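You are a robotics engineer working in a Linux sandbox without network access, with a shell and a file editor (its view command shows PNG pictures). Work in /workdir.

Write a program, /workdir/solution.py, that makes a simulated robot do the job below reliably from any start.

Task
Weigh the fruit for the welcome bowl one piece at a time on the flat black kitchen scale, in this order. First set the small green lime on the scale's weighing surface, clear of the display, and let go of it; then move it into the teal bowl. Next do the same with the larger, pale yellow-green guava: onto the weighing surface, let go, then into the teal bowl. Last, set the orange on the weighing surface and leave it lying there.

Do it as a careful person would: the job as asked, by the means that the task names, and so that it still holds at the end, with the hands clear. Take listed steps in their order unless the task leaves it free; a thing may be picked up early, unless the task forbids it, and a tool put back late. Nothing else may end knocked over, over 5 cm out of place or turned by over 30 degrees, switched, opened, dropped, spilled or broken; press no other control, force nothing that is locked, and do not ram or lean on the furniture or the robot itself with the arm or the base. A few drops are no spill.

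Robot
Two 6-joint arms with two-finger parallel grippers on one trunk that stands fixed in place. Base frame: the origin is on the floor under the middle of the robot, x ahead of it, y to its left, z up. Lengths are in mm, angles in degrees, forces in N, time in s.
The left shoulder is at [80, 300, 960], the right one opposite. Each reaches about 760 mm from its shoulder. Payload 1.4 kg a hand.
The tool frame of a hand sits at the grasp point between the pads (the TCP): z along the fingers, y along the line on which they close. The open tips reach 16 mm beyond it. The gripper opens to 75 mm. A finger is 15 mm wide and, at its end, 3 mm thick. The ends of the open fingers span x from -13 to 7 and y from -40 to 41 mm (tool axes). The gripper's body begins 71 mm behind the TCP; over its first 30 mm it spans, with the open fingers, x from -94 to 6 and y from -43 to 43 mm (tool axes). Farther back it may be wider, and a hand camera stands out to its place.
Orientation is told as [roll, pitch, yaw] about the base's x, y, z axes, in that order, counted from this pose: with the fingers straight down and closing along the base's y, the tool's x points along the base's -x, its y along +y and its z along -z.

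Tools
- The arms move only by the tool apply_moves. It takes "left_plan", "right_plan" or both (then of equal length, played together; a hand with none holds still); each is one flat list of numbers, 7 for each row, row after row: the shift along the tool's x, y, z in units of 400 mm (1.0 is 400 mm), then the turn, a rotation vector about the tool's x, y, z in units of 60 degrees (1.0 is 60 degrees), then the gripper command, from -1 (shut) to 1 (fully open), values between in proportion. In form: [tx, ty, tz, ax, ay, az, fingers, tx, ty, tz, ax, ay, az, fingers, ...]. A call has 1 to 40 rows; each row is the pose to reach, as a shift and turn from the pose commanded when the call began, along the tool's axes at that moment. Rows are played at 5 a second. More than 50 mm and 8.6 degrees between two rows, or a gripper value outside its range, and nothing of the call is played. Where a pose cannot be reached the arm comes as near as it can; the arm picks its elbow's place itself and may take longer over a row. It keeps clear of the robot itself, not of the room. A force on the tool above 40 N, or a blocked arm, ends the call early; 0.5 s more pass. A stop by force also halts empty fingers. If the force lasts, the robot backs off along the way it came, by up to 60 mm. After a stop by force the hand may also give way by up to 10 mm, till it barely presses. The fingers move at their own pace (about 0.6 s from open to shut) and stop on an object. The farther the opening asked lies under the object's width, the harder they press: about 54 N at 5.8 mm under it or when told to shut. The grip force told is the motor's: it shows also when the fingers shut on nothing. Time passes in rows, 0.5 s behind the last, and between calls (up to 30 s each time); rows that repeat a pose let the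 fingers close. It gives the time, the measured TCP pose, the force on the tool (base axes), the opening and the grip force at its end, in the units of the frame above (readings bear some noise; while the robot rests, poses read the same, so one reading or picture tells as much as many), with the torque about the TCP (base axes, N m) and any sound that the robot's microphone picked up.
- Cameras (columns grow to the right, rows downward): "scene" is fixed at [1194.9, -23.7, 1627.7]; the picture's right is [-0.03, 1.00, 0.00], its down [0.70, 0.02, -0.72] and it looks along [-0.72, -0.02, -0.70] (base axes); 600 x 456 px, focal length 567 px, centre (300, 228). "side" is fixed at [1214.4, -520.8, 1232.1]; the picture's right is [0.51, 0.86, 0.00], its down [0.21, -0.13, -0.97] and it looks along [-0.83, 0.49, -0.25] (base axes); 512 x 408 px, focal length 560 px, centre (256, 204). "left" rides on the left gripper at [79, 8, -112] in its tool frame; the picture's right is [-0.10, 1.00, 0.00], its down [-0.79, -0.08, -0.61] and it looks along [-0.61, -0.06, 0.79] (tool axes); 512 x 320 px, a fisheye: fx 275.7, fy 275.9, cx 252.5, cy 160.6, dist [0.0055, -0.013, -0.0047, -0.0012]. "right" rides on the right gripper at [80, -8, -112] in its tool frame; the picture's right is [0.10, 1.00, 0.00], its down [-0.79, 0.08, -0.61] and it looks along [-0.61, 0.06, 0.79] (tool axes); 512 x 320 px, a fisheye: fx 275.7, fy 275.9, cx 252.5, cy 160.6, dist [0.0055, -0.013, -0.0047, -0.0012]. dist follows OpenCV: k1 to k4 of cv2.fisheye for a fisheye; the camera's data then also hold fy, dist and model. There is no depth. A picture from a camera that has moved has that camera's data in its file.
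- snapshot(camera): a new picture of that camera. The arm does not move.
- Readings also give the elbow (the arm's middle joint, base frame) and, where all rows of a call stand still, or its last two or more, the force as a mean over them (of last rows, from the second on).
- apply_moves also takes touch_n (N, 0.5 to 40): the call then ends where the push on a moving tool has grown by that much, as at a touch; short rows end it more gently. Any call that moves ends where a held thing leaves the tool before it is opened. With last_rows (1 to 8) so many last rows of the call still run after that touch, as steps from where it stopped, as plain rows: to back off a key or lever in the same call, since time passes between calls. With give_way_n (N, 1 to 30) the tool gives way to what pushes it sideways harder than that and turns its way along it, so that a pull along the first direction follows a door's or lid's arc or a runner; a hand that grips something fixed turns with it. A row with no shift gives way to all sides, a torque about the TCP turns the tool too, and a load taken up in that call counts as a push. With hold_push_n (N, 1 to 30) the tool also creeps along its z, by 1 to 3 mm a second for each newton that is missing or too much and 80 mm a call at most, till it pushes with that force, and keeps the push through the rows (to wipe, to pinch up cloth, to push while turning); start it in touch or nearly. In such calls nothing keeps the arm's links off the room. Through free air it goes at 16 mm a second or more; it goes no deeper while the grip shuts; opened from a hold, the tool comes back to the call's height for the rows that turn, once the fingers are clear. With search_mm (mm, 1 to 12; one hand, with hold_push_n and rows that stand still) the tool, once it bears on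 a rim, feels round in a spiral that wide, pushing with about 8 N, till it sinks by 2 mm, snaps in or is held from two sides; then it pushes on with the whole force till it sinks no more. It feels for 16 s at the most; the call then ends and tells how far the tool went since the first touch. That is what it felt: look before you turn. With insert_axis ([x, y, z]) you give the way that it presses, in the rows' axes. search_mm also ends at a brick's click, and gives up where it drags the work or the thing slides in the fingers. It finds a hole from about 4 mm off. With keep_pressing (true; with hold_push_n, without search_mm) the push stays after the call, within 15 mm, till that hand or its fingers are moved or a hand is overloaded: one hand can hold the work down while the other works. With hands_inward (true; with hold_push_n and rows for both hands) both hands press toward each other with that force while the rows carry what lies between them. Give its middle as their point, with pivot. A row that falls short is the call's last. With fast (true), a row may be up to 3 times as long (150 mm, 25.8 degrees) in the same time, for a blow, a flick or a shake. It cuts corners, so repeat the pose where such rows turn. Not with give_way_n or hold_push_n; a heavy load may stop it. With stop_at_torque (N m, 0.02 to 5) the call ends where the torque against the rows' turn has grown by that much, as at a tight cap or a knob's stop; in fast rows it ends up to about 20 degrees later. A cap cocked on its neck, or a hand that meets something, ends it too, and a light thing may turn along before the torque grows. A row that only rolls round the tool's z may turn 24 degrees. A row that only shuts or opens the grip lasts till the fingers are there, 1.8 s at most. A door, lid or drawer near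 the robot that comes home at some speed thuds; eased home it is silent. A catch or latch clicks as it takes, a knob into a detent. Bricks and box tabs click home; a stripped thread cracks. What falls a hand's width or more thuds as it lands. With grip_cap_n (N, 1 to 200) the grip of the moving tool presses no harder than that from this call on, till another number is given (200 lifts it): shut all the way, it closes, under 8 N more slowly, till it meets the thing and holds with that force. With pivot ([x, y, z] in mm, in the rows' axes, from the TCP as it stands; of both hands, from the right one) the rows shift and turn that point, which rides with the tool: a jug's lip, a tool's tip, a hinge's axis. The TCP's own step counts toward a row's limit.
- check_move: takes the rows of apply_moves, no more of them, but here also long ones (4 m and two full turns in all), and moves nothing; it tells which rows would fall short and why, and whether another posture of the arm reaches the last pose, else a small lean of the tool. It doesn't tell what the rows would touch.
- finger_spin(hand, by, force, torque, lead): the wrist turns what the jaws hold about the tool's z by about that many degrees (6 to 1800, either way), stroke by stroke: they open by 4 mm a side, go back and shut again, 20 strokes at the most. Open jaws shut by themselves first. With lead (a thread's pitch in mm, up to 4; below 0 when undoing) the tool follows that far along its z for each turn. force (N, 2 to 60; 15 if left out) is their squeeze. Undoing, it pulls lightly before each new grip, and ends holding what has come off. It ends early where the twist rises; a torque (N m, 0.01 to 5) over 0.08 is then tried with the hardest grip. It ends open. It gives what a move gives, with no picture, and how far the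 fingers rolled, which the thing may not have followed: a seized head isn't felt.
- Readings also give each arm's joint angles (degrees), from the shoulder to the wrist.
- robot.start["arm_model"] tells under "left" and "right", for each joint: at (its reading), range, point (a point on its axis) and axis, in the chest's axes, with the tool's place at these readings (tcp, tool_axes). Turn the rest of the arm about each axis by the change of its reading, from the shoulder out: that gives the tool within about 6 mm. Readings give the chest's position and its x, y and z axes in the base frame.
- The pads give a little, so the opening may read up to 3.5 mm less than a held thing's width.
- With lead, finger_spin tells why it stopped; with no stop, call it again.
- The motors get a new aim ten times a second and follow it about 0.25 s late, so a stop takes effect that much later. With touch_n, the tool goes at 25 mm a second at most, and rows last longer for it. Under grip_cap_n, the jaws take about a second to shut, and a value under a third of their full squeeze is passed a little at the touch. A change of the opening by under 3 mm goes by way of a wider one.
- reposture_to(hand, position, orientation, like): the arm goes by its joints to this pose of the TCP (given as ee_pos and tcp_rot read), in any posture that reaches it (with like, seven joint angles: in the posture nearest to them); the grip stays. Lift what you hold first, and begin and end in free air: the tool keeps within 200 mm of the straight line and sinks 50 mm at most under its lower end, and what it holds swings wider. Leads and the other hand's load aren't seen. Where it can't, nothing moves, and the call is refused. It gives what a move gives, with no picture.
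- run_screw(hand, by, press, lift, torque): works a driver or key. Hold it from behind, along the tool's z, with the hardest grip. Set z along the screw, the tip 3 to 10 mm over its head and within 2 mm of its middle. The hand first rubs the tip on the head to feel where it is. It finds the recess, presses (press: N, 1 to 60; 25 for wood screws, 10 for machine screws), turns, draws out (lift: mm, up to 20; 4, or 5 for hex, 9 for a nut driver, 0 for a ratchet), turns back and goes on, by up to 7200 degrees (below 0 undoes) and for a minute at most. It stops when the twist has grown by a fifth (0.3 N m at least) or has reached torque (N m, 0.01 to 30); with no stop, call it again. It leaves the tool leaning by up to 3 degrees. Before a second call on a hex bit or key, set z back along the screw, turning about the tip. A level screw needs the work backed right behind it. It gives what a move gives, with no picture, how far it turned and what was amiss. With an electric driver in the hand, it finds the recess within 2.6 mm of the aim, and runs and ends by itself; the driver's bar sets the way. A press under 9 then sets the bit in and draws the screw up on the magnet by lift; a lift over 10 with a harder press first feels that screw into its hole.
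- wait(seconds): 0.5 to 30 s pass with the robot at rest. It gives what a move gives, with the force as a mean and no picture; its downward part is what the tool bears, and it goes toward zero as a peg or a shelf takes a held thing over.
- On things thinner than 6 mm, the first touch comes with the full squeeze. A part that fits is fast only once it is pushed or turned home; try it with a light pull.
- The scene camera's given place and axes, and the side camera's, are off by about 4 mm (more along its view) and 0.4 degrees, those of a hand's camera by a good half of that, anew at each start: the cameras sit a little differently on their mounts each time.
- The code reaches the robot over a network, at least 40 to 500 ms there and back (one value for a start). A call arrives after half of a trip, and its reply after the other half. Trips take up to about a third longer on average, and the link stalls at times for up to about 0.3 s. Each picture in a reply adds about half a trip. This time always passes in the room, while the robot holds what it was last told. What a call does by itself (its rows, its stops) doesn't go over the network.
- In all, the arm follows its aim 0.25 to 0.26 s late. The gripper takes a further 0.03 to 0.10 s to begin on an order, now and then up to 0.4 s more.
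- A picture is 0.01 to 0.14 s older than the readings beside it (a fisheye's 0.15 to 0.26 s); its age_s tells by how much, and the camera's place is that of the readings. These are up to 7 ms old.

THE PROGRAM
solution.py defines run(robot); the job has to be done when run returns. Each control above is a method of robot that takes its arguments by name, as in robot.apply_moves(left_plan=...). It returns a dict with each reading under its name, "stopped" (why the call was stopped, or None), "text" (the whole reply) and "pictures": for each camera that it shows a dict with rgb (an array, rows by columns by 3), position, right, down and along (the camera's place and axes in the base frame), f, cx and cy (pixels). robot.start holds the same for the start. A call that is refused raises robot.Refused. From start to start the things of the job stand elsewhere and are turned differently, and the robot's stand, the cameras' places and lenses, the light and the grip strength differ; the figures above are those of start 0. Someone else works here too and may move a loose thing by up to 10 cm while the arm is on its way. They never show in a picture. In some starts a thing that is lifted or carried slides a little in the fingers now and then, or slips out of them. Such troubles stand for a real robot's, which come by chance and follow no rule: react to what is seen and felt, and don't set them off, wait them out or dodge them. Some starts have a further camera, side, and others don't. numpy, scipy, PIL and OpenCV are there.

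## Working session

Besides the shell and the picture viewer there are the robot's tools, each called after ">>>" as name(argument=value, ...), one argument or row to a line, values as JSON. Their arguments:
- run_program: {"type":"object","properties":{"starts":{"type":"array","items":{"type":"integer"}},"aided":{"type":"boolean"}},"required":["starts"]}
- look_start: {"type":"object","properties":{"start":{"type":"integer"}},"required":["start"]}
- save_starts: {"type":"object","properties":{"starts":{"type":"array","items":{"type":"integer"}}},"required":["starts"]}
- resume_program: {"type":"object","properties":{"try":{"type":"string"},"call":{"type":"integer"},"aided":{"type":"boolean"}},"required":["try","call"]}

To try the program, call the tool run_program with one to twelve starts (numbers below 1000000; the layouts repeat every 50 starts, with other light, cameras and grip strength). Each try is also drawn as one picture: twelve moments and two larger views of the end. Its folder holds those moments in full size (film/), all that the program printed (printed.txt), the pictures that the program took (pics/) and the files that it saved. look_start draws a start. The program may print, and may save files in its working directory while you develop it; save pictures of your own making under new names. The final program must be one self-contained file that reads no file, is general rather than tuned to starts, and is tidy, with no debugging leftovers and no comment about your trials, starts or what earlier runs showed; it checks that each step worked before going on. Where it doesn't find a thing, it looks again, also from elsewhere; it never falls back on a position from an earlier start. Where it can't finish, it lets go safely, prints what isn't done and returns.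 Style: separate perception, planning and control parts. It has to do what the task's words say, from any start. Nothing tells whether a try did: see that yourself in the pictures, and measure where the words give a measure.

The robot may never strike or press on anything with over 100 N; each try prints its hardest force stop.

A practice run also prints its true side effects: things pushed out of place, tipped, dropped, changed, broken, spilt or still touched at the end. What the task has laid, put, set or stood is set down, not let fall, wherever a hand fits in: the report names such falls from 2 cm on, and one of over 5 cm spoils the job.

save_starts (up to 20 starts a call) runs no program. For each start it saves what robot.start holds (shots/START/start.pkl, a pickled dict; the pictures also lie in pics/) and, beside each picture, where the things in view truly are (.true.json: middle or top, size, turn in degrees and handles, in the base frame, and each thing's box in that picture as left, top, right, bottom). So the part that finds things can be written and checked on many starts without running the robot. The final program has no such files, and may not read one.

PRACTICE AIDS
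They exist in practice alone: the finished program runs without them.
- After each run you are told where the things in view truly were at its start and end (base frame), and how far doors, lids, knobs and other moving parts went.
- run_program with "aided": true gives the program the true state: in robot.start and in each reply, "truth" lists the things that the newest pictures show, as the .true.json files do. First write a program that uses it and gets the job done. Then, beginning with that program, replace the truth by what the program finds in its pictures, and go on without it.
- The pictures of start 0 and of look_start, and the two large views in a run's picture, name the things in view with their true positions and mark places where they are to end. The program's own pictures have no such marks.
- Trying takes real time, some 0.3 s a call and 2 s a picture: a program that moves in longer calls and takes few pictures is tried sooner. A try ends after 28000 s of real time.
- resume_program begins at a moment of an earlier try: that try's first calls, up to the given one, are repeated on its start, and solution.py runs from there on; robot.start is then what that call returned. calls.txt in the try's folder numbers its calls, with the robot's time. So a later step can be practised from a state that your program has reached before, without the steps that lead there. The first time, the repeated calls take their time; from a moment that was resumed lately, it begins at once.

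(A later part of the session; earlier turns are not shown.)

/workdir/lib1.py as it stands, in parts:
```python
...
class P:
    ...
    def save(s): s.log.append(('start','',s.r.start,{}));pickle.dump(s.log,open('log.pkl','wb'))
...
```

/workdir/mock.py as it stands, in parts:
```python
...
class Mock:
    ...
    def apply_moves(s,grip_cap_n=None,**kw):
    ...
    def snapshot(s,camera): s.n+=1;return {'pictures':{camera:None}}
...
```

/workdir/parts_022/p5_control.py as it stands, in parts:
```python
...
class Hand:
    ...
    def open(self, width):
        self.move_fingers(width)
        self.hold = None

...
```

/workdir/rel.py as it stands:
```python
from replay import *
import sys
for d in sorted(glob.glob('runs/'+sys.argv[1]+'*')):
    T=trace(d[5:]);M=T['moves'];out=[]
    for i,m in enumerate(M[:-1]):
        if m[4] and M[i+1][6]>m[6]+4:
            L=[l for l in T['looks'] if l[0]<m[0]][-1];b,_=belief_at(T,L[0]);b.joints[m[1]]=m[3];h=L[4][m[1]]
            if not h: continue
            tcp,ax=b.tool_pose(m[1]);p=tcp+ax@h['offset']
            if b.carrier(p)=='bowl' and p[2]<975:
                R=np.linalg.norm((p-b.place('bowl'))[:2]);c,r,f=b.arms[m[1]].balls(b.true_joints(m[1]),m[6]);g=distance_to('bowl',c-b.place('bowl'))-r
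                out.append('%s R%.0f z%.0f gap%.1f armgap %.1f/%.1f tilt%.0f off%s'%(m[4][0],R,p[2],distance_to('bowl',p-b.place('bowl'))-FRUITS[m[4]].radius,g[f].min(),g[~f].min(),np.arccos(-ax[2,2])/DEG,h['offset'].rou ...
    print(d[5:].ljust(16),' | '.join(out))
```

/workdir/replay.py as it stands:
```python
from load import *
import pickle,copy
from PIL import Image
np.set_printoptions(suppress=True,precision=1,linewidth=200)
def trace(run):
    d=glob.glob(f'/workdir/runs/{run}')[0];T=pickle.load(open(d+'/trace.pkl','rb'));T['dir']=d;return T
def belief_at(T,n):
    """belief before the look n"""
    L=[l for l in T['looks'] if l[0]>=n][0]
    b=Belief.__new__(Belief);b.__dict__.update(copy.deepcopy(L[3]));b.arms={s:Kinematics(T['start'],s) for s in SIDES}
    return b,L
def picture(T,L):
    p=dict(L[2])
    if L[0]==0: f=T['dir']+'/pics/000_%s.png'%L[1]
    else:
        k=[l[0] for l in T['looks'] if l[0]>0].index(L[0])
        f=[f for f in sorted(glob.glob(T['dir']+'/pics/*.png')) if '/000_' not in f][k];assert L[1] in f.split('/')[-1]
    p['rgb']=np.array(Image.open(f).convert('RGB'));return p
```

>>> run_program(
  starts=[46,1046,70096,4057,5009,6010,7072,8024,9027,11031,48,12098],
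  aided=true,
)

```text
start 46: the program ran to its end; ended at 493 s after 223 calls; force stops 0; side effects: lime was let fall 3 cm into its place; picture: runs/032_start46/film.png
truly, at the start (base frame, mm): lime middle [540.0, 169.0, 893.0], turned 8.0 degrees; kitchen scale pan top [521.0, -38.0, 893.0], turned 180.0 degrees; welcome fruit bowl middle [721.0, -20.0, 906.0], turned -10.0 degrees; guava middle [828.0, -216.0, 904.0], turned -161.0 degrees; orange middle [506.0, -290.0, 909.0], turned 89.0 degrees; kitchen scale tare button middle [466.0, 66.0, 894.0], slid to -0.0 (shut 0.0, open 2.0); body lotion bottle middle [620.0, 180.0, 930.0], turned 75.0 degrees; kitchen scale middle [521.0, -20.0, 884.0], turned 180.0 degrees; rose wine bottle middle [648.0, -522.0, 1036.0], turned 122.0 degrees; gift basket middle [721.0, 400.0, 897.0], turned 94.0 degrees
truly, at the end (base frame, mm): lime middle [713.0, 10.0, 902.0], turned -49.0 degrees; kitchen scale pan top [521.0, -38.0, 893.0], turned -180.0 degrees; welcome fruit bowl middle [721.0, -20.0, 906.0], turned -10.0 degrees; guava middle [729.0, -41.0, 908.0], turned -156.0 degrees; orange middle [525.0, -37.0, 927.0], turned 113.0 degrees; kitchen scale tare button middle [466.0, 66.0, 894.0], slid to -0.0 (shut 0.0, open 2.0); body lotion bottle middle [620.0, 180.0, 930.0], turned 75.0 degrees; kitchen scale middle [521.0, -20.0, 884.0], turned -180.0 degrees; rose wine bottle middle [648.0, -522.0, 1036.0], turned 122.0 degrees; gift basket middle [721.0, 400.0, 897.0], turned 94.0 degrees
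truly, parts that move: kitchen scale tare button slides from 0 (shut) to 2 (open) mm: -0 at the start, -0 to -0 on the way, -0 at the end; gadget top drawer slides from 0 (shut) to 425 (open) mm: 0 at the start, 0 to 0 on the way, 0 at the end; bowl drawer slides from 0 (shut) to 425 (open) mm: 0 at the start, 0 to 0 on the way, 0 at the end; bottle drawer slides from 0 (shut) to 425 (open) mm: 0 at the start, 0 to 0 on the way, 0 at the end
aside at 127 s
roll at 179 s [ 834.6 -218.4  904.1] 0.0
roll at 210 s [ 838.6 -217.6  903.7] 8.0
roll at 238 s [ 839.6 -219.8  903.7] 16.0
roll at 266 s [ 824.5 -222.1  903.7] 0.0
roll at 292 s [ 802.2 -225.8  903.7] 0.0
roll at 319 s [ 783.1 -228.4  903.7] 0.0
Done: the lime and the guava are weighed and in the bowl, and the orange lies on the scale.
robot time 490 s, real 1465 s, cpu 87 s, calls 223

start 1046: the program ran to its end; ended at 447 s after 219 calls; force stops 0; side effects: none; picture: runs/032_start1046/film.png
truly, at the start (base frame, mm): lime middle [540.0, 169.0, 893.0], turned 8.0 degrees; kitchen scale pan top [521.0, -38.0, 893.0], turned 180.0 degrees; welcome fruit bowl middle [721.0, -20.0, 906.0], turned -10.0 degrees; guava middle [828.0, -216.0, 904.0], turned -161.0 degrees; orange middle [506.0, -290.0, 909.0], turned 89.0 degrees; kitchen scale tare button middle [466.0, 66.0, 894.0], slid to -0.0 (shut 0.0, open 2.0); body lotion bottle middle [620.0, 180.0, 930.0], turned 75.0 degrees; kitchen scale middle [521.0, -20.0, 884.0], turned 180.0 degrees; rose wine bottle middle [648.0, -522.0, 1036.0], turned 122.0 degrees; gift basket middle [721.0, 400.0, 897.0], turned 94.0 degrees
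truly, at the end (base frame, mm): lime middle [695.0, 12.0, 902.0], turned -134.0 degrees; kitchen scale pan top [521.0, -38.0, 893.0], turned -180.0 degrees; welcome fruit bowl middle [721.0, -20.0, 906.0], turned -10.0 degrees; guava middle [746.0, -32.0, 908.0], turned -151.0 degrees; orange middle [522.0, -37.0, 927.0], turned 123.0 degrees; kitchen scale tare button middle [466.0, 66.0, 894.0], slid to -0.0 (shut 0.0, open 2.0); body lotion bottle middle [620.0, 180.0, 930.0], turned 75.0 degrees; kitchen scale middle [521.0, -20.0, 884.0], turned -180.0 degrees; rose wine bottle middle [648.0, -522.0, 1036.0], turned 122.0 degrees; gift basket middle [721.0, 400.0, 897.0], turned 94.0 degrees
truly, parts that move: kitchen scale tare button slides from 0 (shut) to 2 (open) mm: -0 at the start, -0 to -0 on the way, -0 at the end; gadget top drawer slides from 0 (shut) to 425 (open) mm: 0 at the start, 0 to 0 on the way, 0 at the end; bowl drawer slides from 0 (shut) to 425 (open) mm: 0 at the start, 0 to 0 on the way, 0 at the end; bottle drawer slides from 0 (shut) to 425 (open) mm: 0 at the start, 0 to 0 on the way, 0 at the end
aside at 120 s
roll at 173 s [ 836.4 -217.6  903.8] 0.0
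roll at 202 s [ 834.4 -219.8  903.7] 8.0
roll at 226 s [ 819.3 -221.6  903.7] 0.0
roll at 251 s [ 797.5 -225.6  903.7] 0.0
roll at 278 s [ 779.1 -228.7  903.7] 0.0
Done: the lime and the guava are weighed and in the bowl, and the orange lies on the scale.
robot time 445 s, real 1387 s, cpu 89 s, calls 219

start 70096: the program ran to its end; ended at 411 s after 195 calls; force stops 0; side effects: none; picture: runs/032_start70096/film.png
truly, at the start (base frame, mm): lime middle [540.0, 169.0, 893.0], turned 8.0 degrees; kitchen scale pan top [521.0, -38.0, 893.0], turned 180.0 degrees; welcome fruit bowl middle [721.0, -20.0, 906.0], turned -10.0 degrees; guava middle [828.0, -216.0, 904.0], turned -161.0 degrees; orange middle [506.0, -290.0, 909.0], turned 89.0 degrees; kitchen scale tare button middle [466.0, 66.0, 894.0], slid to -0.0 (shut 0.0, open 2.0); body lotion bottle middle [620.0, 180.0, 930.0], turned 75.0 degrees; kitchen scale middle [521.0, -20.0, 884.0], turned 180.0 degrees; rose wine bottle middle [648.0, -522.0, 1036.0], turned 122.0 degrees; gift basket middle [721.0, 400.0, 897.0], turned 94.0 degrees
truly, at the end (base frame, mm): lime middle [759.0, 1.0, 902.0], turned -65.0 degrees; kitchen scale pan top [521.0, -38.0, 893.0], turned -180.0 degrees; welcome fruit bowl middle [721.0, -20.0, 906.0], turned -10.0 degrees; guava middle [741.0, -55.0, 908.0], turned 123.0 degrees; orange middle [529.0, -36.0, 927.0], turned 120.0 degrees; kitchen scale tare button middle [466.0, 66.0, 894.0], slid to -0.0 (shut 0.0, open 2.0); body lotion bottle middle [620.0, 180.0, 930.0], turned 75.0 degrees; kitchen scale middle [521.0, -20.0, 884.0], turned -180.0 degrees; rose wine bottle middle [648.0, -522.0, 1036.0], turned 122.0 degrees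; gift basket middle [721.0, 400.0, 897.0], turned 94.0 degrees
truly, parts that move: kitchen scale tare button slides from 0 (shut) to 2 (open) mm: -0 at the start, -0 to -0 on the way, -0 at the end; gadget top drawer slides from 0 (shut) to 425 (open) mm: 0 at the start, 0 to 0 on the way, 0 at the end; bowl drawer slides from 0 (shut) to 425 (open) mm: 0 at the start, 0 to 0 on the way, 0 at the end; bottle drawer slides from 0 (shut) to 425 (open) mm: 0 at the start, 0 to 0 on the way, 0 at the end
aside at 116 s
roll at 158 s [ 832.  -221.2  904.3] 0.0
roll at 190 s [ 822.3 -222.1  903.7] 0.0
roll at 217 s [ 800.7 -229.7  903.7] 0.0
roll at 243 s [ 783.2 -231.3  903.7] 0.0
Done: the lime and the guava are weighed and in the bowl, and the orange lies on the scale.
robot time 409 s, real 1439 s, cpu 79 s, calls 195

start 4057: the program ran to its end; ended at 323 s after 186 calls; force stops 0; side effects: none; picture: runs/032_start4057/film.png
truly, at the start (base frame, mm): lime middle [478.0, 280.0, 893.0], turned -86.0 degrees; kitchen scale pan top [542.0, 12.0, 893.0], turned 180.0 degrees; welcome fruit bowl middle [742.0, 30.0, 906.0], turned -10.0 degrees; guava middle [828.0, -212.0, 904.0], turned -31.0 degrees; orange middle [444.0, -169.0, 909.0], turned 64.0 degrees; kitchen scale tare button middle [487.0, 116.0, 894.0], slid to -0.0 (shut 0.0, open 2.0); body lotion bottle middle [620.0, 230.0, 930.0], turned 75.0 degrees; kitchen scale middle [542.0, 30.0, 884.0], turned 180.0 degrees; rose wine bottle middle [648.0, -472.0, 1036.0], turned 122.0 degrees
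truly, at the end (base frame, mm): lime middle [778.0, 7.0, 900.0], turned -94.0 degrees; kitchen scale pan top [542.0, 12.0, 893.0], turned -180.0 degrees; welcome fruit bowl middle [742.0, 30.0, 906.0], turned -10.0 degrees; guava middle [730.0, 29.0, 909.0], turned -120.0 degrees; orange middle [544.0, 17.0, 927.0], turned 79.0 degrees; kitchen scale tare button middle [487.0, 116.0, 894.0], slid to -0.0 (shut 0.0, open 2.0); body lotion bottle middle [620.0, 230.0, 930.0], turned 75.0 degrees; kitchen scale middle [542.0, 30.0, 884.0], turned -180.0 degrees; rose wine bottle middle [648.0, -472.0, 1036.0], turned 122.0 degrees
truly, parts that move: kitchen scale tare button slides from 0 (shut) to 2 (open) mm: -0 at the start, -0 to -0 on the way, -0 at the end; bowl drawer slides from 0 (shut) to 425 (open) mm: 0 at the start, 0 to 0 on the way, 0 at the end; gadget top drawer slides from 0 (shut) to 425 (open) mm: 0 at the start, 0 to 0 on the way, 0 at the end
roll at 96 s [ 833.  -210.4  903.8] 0.0
roll at 127 s [ 813.7 -210.4  903.7] 0.0
roll at 147 s [ 792.4 -210.5  903.7] 0.0
roll at 166 s [ 773.  -212.2  903.7] 0.0
Done: the lime and the guava are weighed and in the bowl, and the orange lies on the scale.
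robot time 322 s, real 1206 s, cpu 74 s, calls 186

start 5009: the program ran to its end; ended at 326 s after 179 calls; force stops 0; side effects: none; picture: runs/032_start5009/film.png
truly, at the start (base frame, mm): lime middle [481.0, 346.0, 893.0], turned 152.0 degrees; kitchen scale pan top [536.0, 12.0, 893.0], turned 180.0 degrees; welcome fruit bowl middle [736.0, 30.0, 906.0], turned -10.0 degrees; guava middle [805.0, -192.0, 904.0], turned 55.0 degrees; orange middle [454.0, -233.0, 909.0], turned 17.0 degrees; kitchen scale tare button middle [481.0, 116.0, 894.0], slid to -0.0 (shut 0.0, open 2.0); body lotion bottle middle [620.0, 230.0, 930.0], turned 75.0 degrees; kitchen scale middle [536.0, 30.0, 884.0], turned 180.0 degrees; rose wine bottle middle [648.0, -472.0, 1036.0], turned 122.0 degrees
truly, at the end (base frame, mm): lime middle [771.0, 15.0, 900.0], turned -25.0 degrees; kitchen scale pan top [536.0, 12.0, 893.0], turned -180.0 degrees; welcome fruit bowl middle [736.0, 30.0, 906.0], turned -10.0 degrees; guava middle [721.0, 24.0, 909.0], turned -80.0 degrees; orange middle [540.0, 14.0, 927.0], turned 46.0 degrees; kitchen scale tare button middle [481.0, 116.0, 894.0], slid to -0.0 (shut 0.0, open 2.0); body lotion bottle middle [620.0, 230.0, 930.0], turned 75.0 degrees; kitchen scale middle [536.0, 30.0, 884.0], turned -180.0 degrees; rose wine bottle middle [648.0, -472.0, 1036.0], turned 122.0 degrees
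truly, parts that move: kitchen scale tare button slides from 0 (shut) to 2 (open) mm: -0 at the start, -0 to -0 on the way, -0 at the end; bowl drawer slides from 0 (shut) to 425 (open) mm: 0 at the start, 0 to 0 on the way, 0 at the end; gadget top drawer slides from 0 (shut) to 425 (open) mm: 0 at the start, 0 to 0 on the way, 0 at the end; bottle drawer slides from 0 (shut) to 425 (open) mm: 0 at the start, 0 to 0 on the way, 0 at the end
aside at 96 s
roll at 137 s [ 806.1 -194.   904. ] 0.0
roll at 166 s [ 772.3 -198.5  903.7] 0.0
Done: the lime and the guava are weighed and in the bowl, and the orange lies on the scale.
robot time 325 s, real 1284 s, cpu 67 s, calls 179

start 6010: the program ran to its end; ended at 336 s after 171 calls; force stops 0; side effects: none; picture: runs/032_start6010/film.png
truly, at the start (base frame, mm): lime middle [548.0, 272.0, 893.0], turned 127.0 degrees; kitchen scale pan top [500.0, 34.0, 893.0], turned 180.0 degrees; welcome fruit bowl middle [700.0, 52.0, 906.0], turned -10.0 degrees; guava middle [773.0, -115.0, 904.0], turned 73.0 degrees; orange middle [555.0, -170.0, 909.0], turned -154.0 degrees; kitchen scale tare button middle [445.0, 138.0, 894.0], slid to -0.0 (shut 0.0, open 2.0); kitchen scale middle [500.0, 52.0, 884.0], turned 180.0 degrees; body lotion bottle middle [620.0, 230.0, 930.0], turned 75.0 degrees; rose wine bottle middle [648.0, -472.0, 1036.0], turned 122.0 degrees; gift basket middle [700.0, 472.0, 897.0], turned 94.0 degrees
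truly, at the end (base frame, mm): lime middle [724.0, 64.0, 899.0], turned 102.0 degrees; kitchen scale pan top [500.0, 34.0, 893.0], turned -180.0 degrees; welcome fruit bowl middle [700.0, 52.0, 906.0], turned -9.0 degrees; guava middle [673.0, 68.0, 908.0], turned 21.0 degrees; orange middle [500.0, 42.0, 927.0], turned -134.0 degrees; kitchen scale tare button middle [445.0, 138.0, 894.0], slid to -0.0 (shut 0.0, open 2.0); body lotion bottle middle [620.0, 230.0, 930.0], turned 75.0 degrees; kitchen scale middle [500.0, 52.0, 884.0], turned -180.0 degrees; rose wine bottle middle [648.0, -472.0, 1036.0], turned 122.0 degrees; gift basket middle [700.0, 472.0, 897.0], turned 94.0 degrees
truly, parts that move: kitchen scale tare button slides from 0 (shut) to 2 (open) mm: -0 at the start, -0 to -0 on the way, -0 at the end; bowl drawer slides from 0 (shut) to 425 (open) mm: 0 at the start, 0 to 0 on the way, 0 at the end; gadget top drawer slides from 0 (shut) to 425 (open) mm: 0 at the start, 0 to 0 on the way, 0 at the end; bottle drawer slides from 0 (shut) to 425 (open) mm: 0 at the start, 0 to 0 on the way, 0 at the end
aside at 103 s
roll at 147 s [ 770.5 -116.2  904.4] 0.0
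roll at 174 s [ 774.3 -132.6  903.8] 8.0
Done: the lime and the guava are weighed and in the bowl, and the orange lies on the scale.
robot time 335 s, real 1297 s, cpu 74 s, calls 171

start 7072: the program ran to its end; ended at 369 s after 171 calls; force stops 0; side effects: none; picture: runs/032_start7072/film.png
truly, at the start (base frame, mm): lime middle [451.0, 195.0, 893.0], turned -63.0 degrees; kitchen scale pan top [530.0, -88.0, 893.0], turned 180.0 degrees; welcome fruit bowl middle [732.0, -44.0, 906.0], turned 89.0 degrees; guava middle [814.0, -234.0, 904.0], turned 77.0 degrees; orange middle [592.0, -295.0, 909.0], turned -107.0 degrees; kitchen scale middle [530.0, -70.0, 884.0], turned 180.0 degrees; kitchen scale tare button middle [475.0, 16.0, 894.0], slid to -0.0 (shut 0.0, open 2.0); body lotion bottle middle [620.0, 130.0, 930.0], turned 75.0 degrees; gift basket middle [730.0, 350.0, 897.0], turned 94.0 degrees; coffee bag middle [650.0, 560.0, 937.0], turned 75.0 degrees; rose wine bottle middle [648.0, -572.0, 1036.0], turned 122.0 degrees; bowl drawer middle [665.0, 412.0, 640.0], slid to 0.0 (shut 0.0, open 425.0)
truly, at the end (base frame, mm): lime middle [732.0, -5.0, 902.0], turned -114.0 degrees; kitchen scale pan top [530.0, -88.0, 893.0], turned -180.0 degrees; welcome fruit bowl middle [732.0, -44.0, 906.0], turned 89.0 degrees; guava middle [716.0, -53.0, 908.0], turned 86.0 degrees; orange middle [533.0, -86.0, 927.0], turned -83.0 degrees; kitchen scale middle [530.0, -70.0, 884.0], turned -180.0 degrees; kitchen scale tare button middle [475.0, 16.0, 894.0], slid to -0.0 (shut 0.0, open 2.0); body lotion bottle middle [620.0, 130.0, 930.0], turned 75.0 degrees; rose wine bottle middle [648.0, -572.0, 1036.0],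 turned 122.0 degrees; coffee bag middle [650.0, 560.0, 937.0], turned 75.0 degrees; gift basket middle [730.0, 350.0, 897.0], turned 94.0 degrees
truly, parts that move: kitchen scale tare button slides from 0 (shut) to 2 (open) mm: -0 at the start, -0 to -0 on the way, -0 at the end; bowl drawer slides from 0 (shut) to 425 (open) mm: 0 at the start, 0 to 0 on the way, 0 at the end; gadget top drawer slides from 0 (shut) to 425 (open) mm: 0 at the start, 0 to 0 on the way, 0 at the end; bottle drawer slides from 0 (shut) to 425 (open) mm: 0 at the start, 0 to 0 on the way, 0 at the end
aside at 118 s
roll at 160 s [ 810.1 -233.9  904.3] 0.0
roll at 196 s [ 777.4 -240.3  903.7] 0.0
Done: the lime and the guava are weighed and in the bowl, and the orange lies on the scale.
robot time 368 s, real 1322 s, cpu 68 s, calls 171

start 8024: the program ran to its end; ended at 291 s after 152 calls; force stops 0; side effects: none; picture: runs/032_start8024/film.png
truly, at the start (base frame, mm): lime middle [415.0, 256.0, 893.0], turned -95.0 degrees; kitchen scale pan top [500.0, -27.0, 893.0], turned 180.0 degrees; welcome fruit bowl middle [711.0, -35.0, 906.0], turned -96.0 degrees; guava middle [789.0, -263.0, 904.0], turned 11.0 degrees; orange middle [590.0, -269.0, 909.0], turned -16.0 degrees; coffee bag middle [620.0, 621.0, 937.0], turned 75.0 degrees; kitchen scale middle [500.0, -9.0, 884.0], turned 180.0 degrees; gift basket middle [700.0, 411.0, 897.0], turned 94.0 degrees; body lotion bottle middle [620.0, 230.0, 930.0], turned 75.0 degrees; bowl drawer middle [665.0, 512.0, 640.0], slid to 0.0 (shut 0.0, open 425.0); rose wine bottle middle [648.0, -472.0, 1036.0], turned 122.0 degrees; kitchen scale tare button middle [445.0, 77.0, 894.0], slid to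 -0.0 (shut 0.0, open 2.0); wrapped papaya gift soap middle [790.0, 601.0, 885.0], turned -165.0 degrees
truly, at the end (base frame, mm): lime middle [723.0, -73.0, 900.0], turned -83.0 degrees; kitchen scale pan top [500.0, -27.0, 893.0], turned -180.0 degrees; welcome fruit bowl middle [711.0, -35.0, 906.0], turned -96.0 degrees; guava middle [703.0, 3.0, 908.0], turned 61.0 degrees; orange middle [502.0, -23.0, 927.0], turned 14.0 degrees; kitchen scale tare button middle [445.0, 77.0, 894.0], slid to -0.0 (shut 0.0, open 2.0); body lotion bottle middle [620.0, 230.0, 930.0], turned 75.0 degrees; kitchen scale middle [500.0, -9.0, 884.0], turned -180.0 degrees; rose wine bottle middle [648.0, -472.0, 1036.0], turned 122.0 degrees; gift basket middle [700.0, 411.0, 897.0], turned 94.0 degrees
truly, parts that move: bowl drawer slides from 0 (shut) to 425 (open) mm: 0 at the start, 0 to 0 on the way, 0 at the end; kitchen scale tare button slides from 0 (shut) to 2 (open) mm: -0 at the start, -0 to -0 on the way, -0 at the end; gadget top drawer slides from 0 (shut) to 425 (open) mm: 0 at the start, 0 to 0 on the way, 0 at the end
roll at 113 s [ 788.8 -258.9  903.9] 0.0
roll at 142 s [ 776.2 -257.5  903.7] 0.0
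Done: the lime and the guava are weighed and in the bowl, and the orange lies on the scale.
robot time 290 s, real 1087 s, cpu 67 s, calls 152

start 9027: the program ran to its end; ended at 373 s after 180 calls; force stops 0; side effects: none; picture: runs/032_start9027/film.png
truly, at the start (base frame, mm): lime middle [555.0, 116.0, 893.0], turned 2.0 degrees; kitchen scale pan top [500.0, -140.0, 893.0], turned 180.0 degrees; welcome fruit bowl middle [717.0, -140.0, 906.0], turned -173.0 degrees; guava middle [808.0, -313.0, 904.0], turned -104.0 degrees; orange middle [653.0, -365.0, 909.0], turned -31.0 degrees; kitchen scale middle [500.0, -122.0, 884.0], turned 180.0 degrees; kitchen scale tare button middle [445.0, -36.0, 894.0], slid to -0.0 (shut 0.0, open 2.0); body lotion bottle middle [620.0, 130.0, 930.0], turned 75.0 degrees; coffee bag middle [620.0, 508.0, 937.0], turned 75.0 degrees; gift basket middle [700.0, 298.0, 897.0], turned 94.0 degrees; bowl drawer middle [665.0, 412.0, 640.0], slid to 0.0 (shut 0.0, open 425.0)
truly, at the end (base frame, mm): lime middle [731.0, -154.0, 899.0], turned -57.0 degrees; kitchen scale pan top [500.0, -140.0, 893.0], turned -180.0 degrees; welcome fruit bowl middle [717.0, -140.0, 906.0], turned -173.0 degrees; guava middle [681.0, -149.0, 909.0], turned -88.0 degrees; orange middle [502.0, -140.0, 927.0], turned -6.0 degrees; kitchen scale middle [500.0, -122.0, 884.0], turned -180.0 degrees; kitchen scale tare button middle [445.0, -36.0, 894.0], slid to -0.0 (shut 0.0, open 2.0); body lotion bottle middle [620.0, 130.0, 930.0], turned 75.0 degrees; coffee bag middle [620.0, 508.0, 937.0], turned 75.0 degrees; gift basket middle [700.0, 298.0, 897.0], turned 94.0 degrees; rose wine bottle middle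 [648.0, -572.0, 1036.0], turned 122.0 degrees
truly, parts that move: kitchen scale tare button slides from 0 (shut) to 2 (open) mm: -0 at the start, -0 to -0 on the way, -0 at the end; bowl drawer slides from 0 (shut) to 425 (open) mm: 0 at the start, 0 to 0 on the way, 0 at the end; gadget top drawer slides from 0 (shut) to 425 (open) mm: 0 at the start, 0 to 0 on the way, 0 at the end; bottle drawer slides from 0 (shut) to 425 (open) mm: 0 at the start, 0 to 0 on the way, 0 at the end
aside at 113 s
roll at 156 s [ 812.4 -314.6  904.5] 0.0
roll at 186 s [ 795.6 -314.4  903.8] 0.0
roll at 211 s [ 773.  -309.3  903.7] 0.0
Done: the lime and the guava are weighed and in the bowl, and the orange lies on the scale.
robot time 372 s, real 1333 s, cpu 82 s, calls 180

start 11031: the program ran to its end; ended at 304 s after 160 calls; force stops 0; side effects: none; picture: runs/032_start11031/film.png
truly, at the start (base frame, mm): lime middle [456.0, 164.0, 893.0], turned 65.0 degrees; kitchen scale pan top [500.0, -18.0, 893.0], turned 180.0 degrees; welcome fruit bowl middle [742.0, -12.0, 906.0], turned -176.0 degrees; guava middle [790.0, -175.0, 904.0], turned 3.0 degrees; orange middle [480.0, -280.0, 909.0], turned 25.0 degrees; kitchen scale tare button middle [445.0, 86.0, 894.0], slid to -0.0 (shut 0.0, open 2.0); body lotion bottle middle [620.0, 230.0, 930.0], turned 75.0 degrees; kitchen scale middle [500.0, 0.0, 884.0], turned 180.0 degrees; rose wine bottle middle [648.0, -472.0, 1036.0], turned 122.0 degrees; gift basket middle [700.0, 420.0, 897.0], turned 94.0 degrees
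truly, at the end (base frame, mm): lime middle [775.0, 19.0, 902.0], turned 98.0 degrees; kitchen scale pan top [500.0, -18.0, 893.0], turned -180.0 degrees; welcome fruit bowl middle [742.0, -12.0, 906.0], turned -176.0 degrees; guava middle [734.0, -7.0, 910.0], turned -5.0 degrees; orange middle [500.0, -16.0, 927.0], turned 55.0 degrees; kitchen scale tare button middle [445.0, 86.0, 894.0], slid to -0.0 (shut 0.0, open 2.0); body lotion bottle middle [620.0, 230.0, 930.0], turned 75.0 degrees; kitchen scale middle [500.0, 0.0, 884.0], turned -180.0 degrees; rose wine bottle middle [648.0, -472.0, 1036.0], turned 122.0 degrees; gift basket middle [700.0, 420.0, 897.0], turned 94.0 degrees
truly, parts that move: kitchen scale tare button slides from 0 (shut) to 2 (open) mm: -0 at the start, -0 to -0 on the way, -0 at the end; gadget top drawer slides from 0 (shut) to 425 (open) mm: 0 at the start, 0 to 0 on the way, 0 at the end; bottle drawer slides from 0 (shut) to 425 (open) mm: 0 at the start, 0 to 0 on the way, 0 at the end
aside at 104 s
roll at 144 s [ 793.5 -175.4  903.6] 0.0
Done: the lime and the guava are weighed and in the bowl, and the orange lies on the scale.
robot time 303 s, real 1073 s, cpu 69 s, calls 160

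start 48: the program ran to its end; ended at 227 s after 122 calls; force stops 0; side effects: none; picture: runs/032_start48/film.png
truly, at the start (base frame, mm): lime middle [556.0, 202.0, 893.0], turned 14.0 degrees; kitchen scale pan top [500.0, -63.0, 893.0], turned 180.0 degrees; welcome fruit bowl middle [745.0, -7.0, 906.0], turned -106.0 degrees; guava middle [673.0, -215.0, 904.0], turned -147.0 degrees; orange middle [523.0, -291.0, 909.0], turned 143.0 degrees; kitchen scale tare button middle [445.0, 41.0, 894.0], slid to -0.0 (shut 0.0, open 2.0); kitchen scale middle [500.0, -45.0, 884.0], turned 180.0 degrees; body lotion bottle middle [620.0, 180.0, 930.0], turned 75.0 degrees; gift basket middle [700.0, 375.0, 897.0], turned 94.0 degrees; rose wine bottle middle [648.0, -522.0, 1036.0], turned 122.0 degrees; coffee bag middle [620.0, 585.0, 937.0], turned 75.0 degrees
truly, at the end (base frame, mm): lime middle [703.0, -23.0, 902.0], turned -26.0 degrees; kitchen scale pan top [500.0, -63.0, 893.0], turned -180.0 degrees; welcome fruit bowl middle [745.0, -7.0, 906.0], turned -106.0 degrees; guava middle [741.0, 11.0, 908.0], turned -91.0 degrees; orange middle [503.0, -62.0, 927.0], turned 170.0 degrees; kitchen scale tare button middle [445.0, 41.0, 894.0], slid to -0.0 (shut 0.0, open 2.0); kitchen scale middle [500.0, -45.0, 884.0], turned -180.0 degrees; body lotion bottle middle [620.0, 180.0, 930.0], turned 75.0 degrees; rose wine bottle middle [648.0, -522.0, 1036.0], turned 122.0 degrees; gift basket middle [700.0, 375.0, 897.0], turned 94.0 degrees; coffee bag middle [620.0, 585.0, 937.0], turned 75.0 degrees
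truly, parts that move: kitchen scale tare button slides from 0 (shut) to 2 (open) mm: -0 at the start, -0 to -0 on the way, -0 at the end; bowl drawer slides from 0 (shut) to 425 (open) mm: 0 at the start, 0 to 0 on the way, 0 at the end; gadget top drawer slides from 0 (shut) to 425 (open) mm: 0 at the start, 0 to 0 on the way, 0 at the end; bottle drawer slides from 0 (shut) to 425 (open) mm: 0 at the start, 0 to 0 on the way, 0 at the end
Done: the lime and the guava are weighed and in the bowl, and the orange lies on the scale.
robot time 226 s, real 890 s, cpu 48 s, calls 122

start 12098: the program ran to its end; ended at 263 s after 122 calls; force stops 0; side effects: none; picture: runs/032_start12098/film.png
truly, at the start (base frame, mm): lime middle [556.0, 202.0, 893.0], turned 14.0 degrees; kitchen scale pan top [500.0, -63.0, 893.0], turned 180.0 degrees; welcome fruit bowl middle [745.0, -7.0, 906.0], turned -106.0 degrees; guava middle [673.0, -215.0, 904.0], turned -147.0 degrees; orange middle [523.0, -291.0, 909.0], turned 143.0 degrees; kitchen scale tare button middle [445.0, 41.0, 894.0], slid to -0.0 (shut 0.0, open 2.0); kitchen scale middle [500.0, -45.0, 884.0], turned 180.0 degrees; body lotion bottle middle [620.0, 180.0, 930.0], turned 75.0 degrees; gift basket middle [700.0, 375.0, 897.0], turned 94.0 degrees; rose wine bottle middle [648.0, -522.0, 1036.0], turned 122.0 degrees; coffee bag middle [620.0, 585.0, 937.0], turned 75.0 degrees
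truly, at the end (base frame, mm): lime middle [741.0, -32.0, 902.0], turned -99.0 degrees; kitchen scale pan top [500.0, -63.0, 893.0], turned -180.0 degrees; welcome fruit bowl middle [745.0, -7.0, 906.0], turned -106.0 degrees; guava middle [734.0, 19.0, 908.0], turned -113.0 degrees; orange middle [502.0, -58.0, 927.0], turned 163.0 degrees; kitchen scale tare button middle [445.0, 41.0, 894.0], slid to -0.0 (shut 0.0, open 2.0); kitchen scale middle [500.0, -45.0, 884.0], turned -180.0 degrees; body lotion bottle middle [620.0, 180.0, 930.0], turned 75.0 degrees; rose wine bottle middle [648.0, -522.0, 1036.0], turned 122.0 degrees; gift basket middle [700.0, 375.0, 897.0], turned 94.0 degrees; coffee bag middle [620.0, 585.0, 937.0], turned 75.0 degrees
truly, parts that move: kitchen scale tare button slides from 0 (shut) to 2 (open) mm: -0 at the start, -0 to -0 on the way, -0 at the end; bowl drawer slides from 0 (shut) to 425 (open) mm: 0 at the start, 0 to 0 on the way, 0 at the end; gadget top drawer slides from 0 (shut) to 425 (open) mm: 0 at the start, 0 to 0 on the way, 0 at the end; bottle drawer slides from 0 (shut) to 425 (open) mm: 0 at the start, 0 to 0 on the way, 0 at the end
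Done: the lime and the guava are weighed and in the bowl, and the orange lies on the scale.
robot time 261 s, real 937 s, cpu 53 s, calls 122
```

```bash
cd /workdir; python3 rel.py 032; python3 rel.py 028; python3 rel.py 025
```

```text
032_start1046    l R78 z944 gap1.2 armgap 8.2/40.6 tilt49 off[-3.  3.] | g R66 z938 gap2.3 armgap 5.4/24.8 tilt53 off[-2. -2.]
032_start11031   l R71 z935 gap4.0 armgap 10.1/28.8 tilt56 off[6. 7.] | g R65 z942 gap4.7 armgap 9.3/25.7 tilt58 off[-1. -2.]
032_start12098   l R73 z951 gap8.8 armgap 14.0/40.6 tilt58 off[-2.  4.] | g R67 z944 gap3.6 armgap 9.3/25.7 tilt61 off[-1. -3.]
032_start4057    l R73 z933 gap1.5 armgap 6.2/25.7 tilt55 off[4. 5.] | g R65 z941 gap4.4 armgap 9.1/27.0 tilt56 off[-1. -1.]
032_start46      l R69 z936 gap6.3 armgap 6.6/25.2 tilt51 off[-0.  4.] | g R65 z935 gap2.2 armgap 6.4/24.8 tilt54 off[0. 2.]
032_start48      l R71 z950 gap10.2 armgap 15.0/41.0 tilt57 off[-2.  4.] | g R67 z939 gap1.8 armgap 7.0/25.6 tilt60 off[ 0. -0.]
032_start5009    l R69 z933 gap5.2 armgap 7.9/26.2 tilt53 off[4. 7.] | g R63 z941 gap5.8 armgap 8.3/24.5 tilt55 off[-2. -3.]
032_start6010    l R24 z906 gap3.4 armgap 7.0/9.6 tilt49 off[-4.  3.] | g R56 z925 gap4.5 armgap 5.3/15.0 tilt44 off[-3. -2.]
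032_start70096   l R70 z936 gap5.3 armgap 7.9/25.4 tilt51 off[0. 4.] | g R66 z940 gap3.1 armgap 8.8/25.4 tilt54 off[-1. -3.]
032_start7072    l R72 z939 gap4.6 armgap 8.3/28.0 tilt49 off[-1.  2.] | g R65 z937 gap2.9 armgap 8.3/27.1 tilt52 off[-0.  1.]
032_start8024    l R67 z937 gap8.5 armgap 11.5/28.6 tilt48 off[-1.  6.] | g R60 z935 gap6.7 armgap 9.8/24.2 tilt52 off[1. 0.]
032_start9027    l R23 z907 gap4.4 armgap 10.0/13.2 tilt49 off[-1.  3.] | g R54 z923 gap4.7 armgap 4.0/14.0 tilt43 off[-3. -1.]
028_start154244  l R72 z934 gap2.8 armgap 4.4/24.3 tilt49 off[-1.  3.] | g R66 z936 gap1.6 armgap 6.6/26.2 tilt51 off[-1. -1.]
028_start20402   l R68 z932 gap5.7 armgap 8.6/28.6 tilt47 off[2. 7.] | g R63 z937 gap4.4 armgap 7.6/27.3 tilt48 off[-3.  1.]
028_start268807  l R70 z935 gap5.0 armgap 8.0/28.8 tilt54 off[3. 2.] | g R62 z942 gap7.6 armgap 12.0/27.6 tilt58 off[ 1. -0.]
028_start31653   l R73 z944 gap5.7 armgap 11.2/39.1 tilt51 off[-2.  4.] | g R65 z947 gap6.2 armgap 11.1/28.6 tilt54 off[-4. -5.]
028_start333025  l R68 z940 gap8.4 armgap 11.1/26.2 tilt57 off[2. 4.] | g R65 z942 gap4.7 armgap 11.5/27.9 tilt59 off[ 1. -0.]
028_start390027  l R20 z905 gap2.4 armgap 10.2/14.2 tilt49 off[-2.  8.] | g R62 z936 gap5.7 armgap 9.7/28.8 tilt44 off[-4. -0.]
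028_start444435  l R61 z932 gap11.7 armgap 11.0/27.6 tilt46 off[-0.  4.] | g R59 z935 gap7.0 armgap 10.6/26.1 tilt49 off[-0.  2.]
028_start572319  l R70 z930 gap3.0 armgap 2.1/22.1 tilt46 off[-1.  4.] | g R65 z940 gap4.0 armgap 11.1/28.8 tilt50 off[-1. -2.]
028_start699933  l R71 z934 gap3.7 armgap 8.3/27.5 tilt52 off[3. 7.] | g R65 z938 gap3.2 armgap 10.5/28.6 tilt54 off[2. 1.]
028_start731114  l R75 z937 gap1.2 armgap 7.2/38.9 tilt51 off[1. 8.] | g R66 z939 gap2.3 armgap 9.5/26.6 tilt55 off[ 1. -1.]
028_start87743   l R69 z937 gap6.3 armgap 7.0/23.9 tilt56 off[1. 4.] | g R59 z940 gap9.5 armgap 10.2/24.1 tilt60 off[1. 1.]
028_start999986  l R71 z937 gap4.8 armgap 8.1/28.4 tilt53 off[1. 5.] | g R64 z940 gap4.9 armgap 8.3/26.6 tilt55 off[-3.  0.]
025_start128802  l R67 z929 gap4.5 armgap 6.6/27.3 tilt46 off[2. 4.] | g R64 z935 gap3.1 armgap 5.7/25.4 tilt49 off[-3.  0.]
025_start130     l R19 z902 gap-0.6 armgap 6.0/13.2 tilt47 off[-3.  3.] | g R50 z922 gap6.4 armgap 6.3/15.0 tilt42 off[-3.  0.]
025_start240116  l R22 z904 gap1.4 armgap 6.0/11.2 tilt47 off[-3.  2.] | g R51 z919 gap3.3 armgap 3.2/12.0 tilt42 off[-3.  1.]
025_start333025  l R70 z940 gap6.9 armgap 8.6/26.1 tilt56 off[1. 3.] | g R64 z939 gap4.5 armgap 10.5/27.0 tilt60 off[3. 2.]
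025_start417738  l R72 z938 gap4.3 armgap 5.4/35.1 tilt46 off[-4.  4.] | g R66 z937 gap1.9 armgap 7.3/26.2 tilt51 off[-2. -1.]
025_start505510  l R26 z904 gap0.4 armgap 6.5/9.8 tilt50 off[-0.  4.] | g R63 z937 gap4.7 armgap 9.2/28.3 tilt45 off[-3. -1.]
025_start612231  l R73 z939 gap3.7 armgap 8.6/26.1 tilt56 off[2. 3.] | g R64 z941 gap5.3 armgap 10.5/26.1 tilt60 off[1. 1.]
025_start71339   l R68 z939 gap8.4 armgap 11.1/28.6 tilt51 off[0. 4.] | g R63 z940 gap5.8 armgap 10.2/27.3 tilt54 off[-1. -1.]
025_start777704  l R69 z941 gap8.1 armgap 12.0/28.0 tilt55 off[2. 3.] | g R64 z941 gap5.3 armgap 11.5/26.0 tilt58 off[ 2. -2.]
025_start845612  l R74 z945 gap5.2 armgap 8.4/38.9 tilt52 off[-4.  4.] | g R65 z941 gap4.4 armgap 9.5/27.0 tilt57 off[-1. -0.]
025_start950021  l R70 z936 gap5.3 armgap 7.9/27.3 tilt47 off[-2.  4.] | g R12 z913 gap3.9 armgap 16.0/11.2 tilt58 off[-3.  1.]
025_start99      l R68 z935 gap6.9 armgap 8.9/26.7 tilt51 off[3. 6.] | g R64 z941 gap5.3 armgap 11.1/19.4 tilt54 off[-0. -2.]
```

```bash
cd /workdir && for r in 032_start48 032_start12098 032_start1046 032_start11031; do echo $r; awk '/TRANSFER lime bowl/{f=1} /TRANSFER guava/{f=0} f' runs/$r/log.txt | grep -vE "look|find" | sed 's/  */ /g' | cut -c1-150 | grep -E "stance|STANCE|put|PRESS|reached|open" ; done
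```

```text
032_start48
 63.3 stance right at [501.7 -63.4 912. ] tilt21 yaw0 roll0 bend46 off[-0.4 0. 4.5] way[-0.3 -0.2 0.9] c3
 77.0 STANCE right at [503.7 -62.8 911.6] tilt21 yaw0 roll0 bend45 off[-0.3 0. 4.8] way[-0.3 -0.2 0.9] c1
 79.9 #39 reached, miss [-2.9 -1. 0.1] F [3.0, 0.2, 2.7] w 65.3
 82.5 #41 reached, miss [-1.3 0.2 1.3] F [0.1, -0.8, 2.1] w 65.3
 89.3 == put bowl [-2.1 -0. 4.5]
 89.3 stance right at [673.7 -37.4 941.8] tilt54 yaw-0 roll-0 bend30 off[-2.1 -0. 4.5] way[-0.3 -0.2 0.9] c57
 93.8 STANCE right at [674. -37.5 941.8] tilt54 yaw0 roll0 bend30 off[-2.1 -0. 4.5] way[-0.3 -0.1 0.9] c57
 96.7 #48 reached, miss [2.8 0.3 1.5] F [-2.5, -1.6, -0.2] w 41.5
 98.3 #49 moved 25 miss [ -4.8 -1.9 -13.2] lag [ 0. -1. -0.4 -0.1 0.1 -0.3] w41.5 PRESS
 99.7 #50 moved 14 miss [ -6.8 -2.3 -11.3] lag [ 0. -0.9 -0.7 -1. 0.1 -0.3] w41.5 PRESS
 100.9 #51 open 51.7
032_start12098
 71.5 stance right at [502.6 -64. 911.2] tilt20 yaw-1 roll-3 bend44 off[-0.4 0. 5.1] way[-0.3 -0.2 0.9] c4
 86.7 STANCE right at [504.4 -63.1 910.8] tilt21 yaw-2 roll-5 bend43 off[-0.3 0. 5.6] way[-0.3 -0.2 0.9] c1
 90.0 #39 reached, miss [-2.9 -0.2 -1.4] F [6.4, 2.2, 2.0] w 65.8
 93.1 #41 reached, miss [-1. 0.5 1.2] F [-0.8, 0.1, 1.0] w 65.8
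 99.6 == put bowl [-2.4 -0. 3.6]
 99.6 stance right at [675.7 -37. 942.7] tilt55 yaw-0 roll-0 bend30 off[-2.4 -0. 3.6] way[-0.3 -0.1 0.9] c60
 103.9 STANCE right at [676.1 -37. 942.7] tilt55 yaw-0 roll-0 bend30 off[-2.4 -0. 3.6] way[-0.3 -0.1 0.9] c60
 108.1 #48 reached, miss [1.7 1.2 0.8] F [-6.6, -2.4, -0.4] w 42.2
 109.9 #49 moved 23 miss [ -4.4 -1.8 -11.9] lag [-0.1 -0.8 -0.8 0.5 -0.4 0.2] w42.2 PRESS
 111.6 #50 moved 13 miss [ -4.6 -2.6 -11.2] lag [-0.1 -1. -0.5 -1. -0.4 0.1] w42.2 PRESS
 113.2 #51 open 51.1
032_start1046
 71.6 stance right at [530.6 -41.4 911.3] tilt25 yaw1 roll1 bend36 off[-0.7 0. 5.8] way[-0.4 -0.2 0.9] c4
 86.2 STANCE right at [530.2 -42. 910.7] tilt25 yaw0 roll1 bend37 off[-0.7 0. 6.1] way[-0.4 -0.2 0.9] c1
 93.0 #42 reached, miss [-0.6 0.3 -0.5] F [-0.6, 0.3, -1.7] w 65.7
 96.3 #44 reached, miss [-1.8 -0.5 -1.9] F [0.7, 0.0, 1.0] w 65.7
 102.9 == put bowl [-3. -0. 2.9]
 102.9 stance right at [656.6 -51.5 941.6] tilt48 yaw1 roll1 bend26 off[-3. -0. 2.9] way[-0.4 -0.2 0.9] c54
 107.5 STANCE right at [656.4 -51.5 941.6] tilt48 yaw1 roll1 bend26 off[-3. -0. 2.9] way[-0.4 -0.2 0.9] c54
 112.2 #51 reached, miss [ 0.1 2.8 -0.9] F [-8.5, -1.8, -1.9] w 42.0
 113.8 #52 moved 21 miss [-0.5 -0.2 -7.1] lag [-0. -1.2 0. 0.1 0.2 0. ] w42.0 PRESS
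 115.5 #53 open 51.2
032_start11031
 62.3 stance right at [507.4 -23.8 911.9] tilt31 yaw-1 roll-1 bend56 off[-0.3 0. 4.5] way[-0.4 -0.3 0.9] c3
 75.2 STANCE right at [507.4 -24.2 911.2] tilt31 yaw-1 roll-1 bend56 off[-0.1 0. 4.9] way[-0.4 -0.3 0.9] c1
 80.0 #41 reached, miss [-1.1 0.2 -1.6] F [-1.1, -1.1, -0.9] w 65.9
 82.4 #43 reached, miss [ 2.8 -0.7 3. ] F [-5.3, -4.3, -0.1] w 65.9
 88.3 == put bowl [ 5.6 -0. 6.8]
 88.3 stance right at [671. -19.9 932.4] tilt55 yaw-1 roll7 bend27 off[ 5.6 -0. 6.8] way[-0.3 -0.2 0.9] c35
 92.8 STANCE right at [671.4 -22.6 932.3] tilt55 yaw-2 roll6 bend27 off[ 5.6 -0. 6.8] way[-0.3 -0.2 0.9] c35
 96.7 #50 reached, miss [ 2.1 0.3 -0.1] F [-2.5, -0.6, 0.5] w 40.2
 98.4 #51 moved 23 miss [-2.3 -1.5 -7.6] lag [ 0. -0.9 -0.4 -0.4 0.4 0.4] w40.2 PRESS
 99.8 #52 open 51.6
```

```bash
cd /workdir && cp solution.py view/debug_build.py && cat > solution.py <<'P'
import numpy as np
def show(r,tag):
    T={o['name']:o for o in r.get('truth',[])}
    print(tag,{n:T[n]['centre'] for n in ('lime','welcome fruit bowl') if n in T})
def run(robot):
    s=robot.start
    print(s['right_ee_pos'],s['right_tcp_rot'],s['right_wrist_force'],s['right_grip_width'])
    for c in ('scene','side','right','left'):
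        try: show(robot.snapshot(camera=c),c)
        except robot.Refused as e: print(c,'refused')
    for k in range(3):
        r=robot.apply_moves(right_plan=[0,0,0,0,0,0,-1]*2)
    r=robot.snapshot(camera='scene');print([o for o in r['truth'] if 'bowl' in o['name'] or o['name']=='lime'])
P
sed -n 44,54p runs/032_start48/calls.txt
```

```text
44 89.3 s apply_moves
45 93.8 s apply_moves
46 93.8 s snapshot
47 94.3 s snapshot
48 96.7 s apply_moves
49 98.3 s apply_moves
50 99.7 s apply_moves
51 100.9 s apply_moves
52 103.3 s apply_moves
53 104.9 s wait
54 105.0 s snapshot
```

>>> resume_program(
  try="032_start48",
  call=50,
  aided=true,
)

```text
start 48: the program ran to its end; ended at 102 s after 8 calls; force stops 0; side effects: gift lime is still touched; picture: runs/033_start48/film.png
truly, at the start (base frame, mm): lime middle [556.0, 202.0, 893.0], turned 14.0 degrees; kitchen scale pan top [500.0, -63.0, 893.0], turned 180.0 degrees; welcome fruit bowl middle [745.0, -7.0, 906.0], turned -106.0 degrees; guava middle [673.0, -215.0, 904.0], turned -147.0 degrees; orange middle [523.0, -291.0, 909.0], turned 143.0 degrees; kitchen scale tare button middle [445.0, 41.0, 894.0], slid to -0.0 (shut 0.0, open 2.0); kitchen scale middle [500.0, -45.0, 884.0], turned 180.0 degrees; body lotion bottle middle [620.0, 180.0, 930.0], turned 75.0 degrees; gift basket middle [700.0, 375.0, 897.0], turned 94.0 degrees; rose wine bottle middle [648.0, -522.0, 1036.0], turned 122.0 degrees; coffee bag middle [620.0, 585.0, 937.0], turned 75.0 degrees
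truly, at the end (base frame, mm): lime middle [674.0, -41.0, 947.0], turned -5.0 degrees; kitchen scale pan top [500.0, -63.0, 893.0], turned -180.0 degrees; welcome fruit bowl middle [745.0, -7.0, 906.0], turned -106.0 degrees; guava middle [673.0, -215.0, 904.0], turned -147.0 degrees; orange middle [523.0, -291.0, 909.0], turned 143.0 degrees; kitchen scale middle [500.0, -45.0, 884.0], turned -180.0 degrees; body lotion bottle middle [620.0, 180.0, 930.0], turned 75.0 degrees; kitchen scale tare button middle [445.0, 41.0, 894.0], slid to -0.0 (shut 0.0, open 2.0); wrapped aloe gift soap middle [795.0, 195.0, 885.0], turned 160.0 degrees; gadget top drawer middle [651.0, -54.0, 590.0], slid to 0.0 (shut 0.0, open 425.0); gift basket middle [700.0, 375.0, 897.0], turned 94.0 degrees; coffee bag middle [620.0, 585.0, 937.0], turned 75.0 degrees
truly, parts that move: kitchen scale tare button slides from 0 (shut) to 2 (open) mm: -0 at the start, -0 to -0 on the way, -0 at the end; bowl drawer slides from 0 (shut) to 425 (open) mm: 0 at the start, 0 to 0 on the way, 0 at the end; gadget top drawer slides from 0 (shut) to 425 (open) mm: 0 at the start, 0 to 0 on the way, 0 at the end
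[678.2, -44.3, 935.6] [-4.9, -54.7, 28.3] [-1.0, -0.2, 1.9] 41.9
scene {'lime': [674.0, -41.0, 947.0], 'welcome fruit bowl': [745.0, -7.0, 906.0]}
side {'lime': [674.0, -41.0, 947.0], 'welcome fruit bowl': [745.0, -7.0, 906.0]}
right {'lime': [674.0, -41.0, 947.0], 'welcome fruit bowl': [745.0, -7.0, 906.0]}
left {'lime': [674.0, -41.0, 947.0], 'welcome fruit bowl': [745.0, -7.0, 906.0]}
[{'name': 'lime', 'centre': [674.0, -41.0, 947.0], 'size': [48.0, 46.0, 44.0], 'yaw': -5.0, 'tilt': 52, 'foot_top_z': [913.0, 980.0]}, {'name': 'welcome fruit bowl', 'centre': [745.0, -7.0, 906.0], 'size': [210.0, 200.0, 62.0], 'yaw': -106.0, 'tilt': 0, 'foot_top_z': [875.0, 937.0]}]
```

```bash
cd /workdir && ls runs/033_start48/pics runs/033_start48/film | tr '\n' ' '; python3 - <<'P'
from PIL import Image
import glob,json
fs=sorted(glob.glob('runs/033_start48/pics/*.png'))
pick=lambda c:[f for f in fs if c in f][-1]
out=Image.new('RGB',(1500,1000))
import numpy as np
def around(c,half,pos):
    f=pick(c);j=json.load(open(f[:-4]+'.json'));d=np.array([674,-41,947.])-j['position']
    u=j['cx']+j['f']*(d@j['right'])/(d@j['along']);v=j['cy']+j['f']*(d@j['down'])/(d@j['along'])
    out.paste(Image.open(f).crop((int(u-half*1.5),int(v-half),int(u+half*1.5),int(v+half))).resize((750,500),Image.LANCZOS),pos)
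around('scene',55,(0,0));around('side',55,(750,0))
out.paste(Image.open(pick('right')).resize((750,469)),(0,500))
out.paste(Image.open(pick('left')).resize((750,469)),(750,500))
out.save('view/a.png')
P
```

```text
runs/033_start48/film: 00_0s.png 01_14s.png 02_21s.png 03_39s.png 04_44s.png 05_55s.png 06_61s.png 07_80s.png 08_85s.png 09_99s.png 10_99s.png 11_102s.png  runs/033_start48/pics: 066_scene.json 066_scene.png 067_side.json 067_side.png 068_right.json 068_right.png 069_left.json 069_left.png 073_scene.json 073_scene.png 
```

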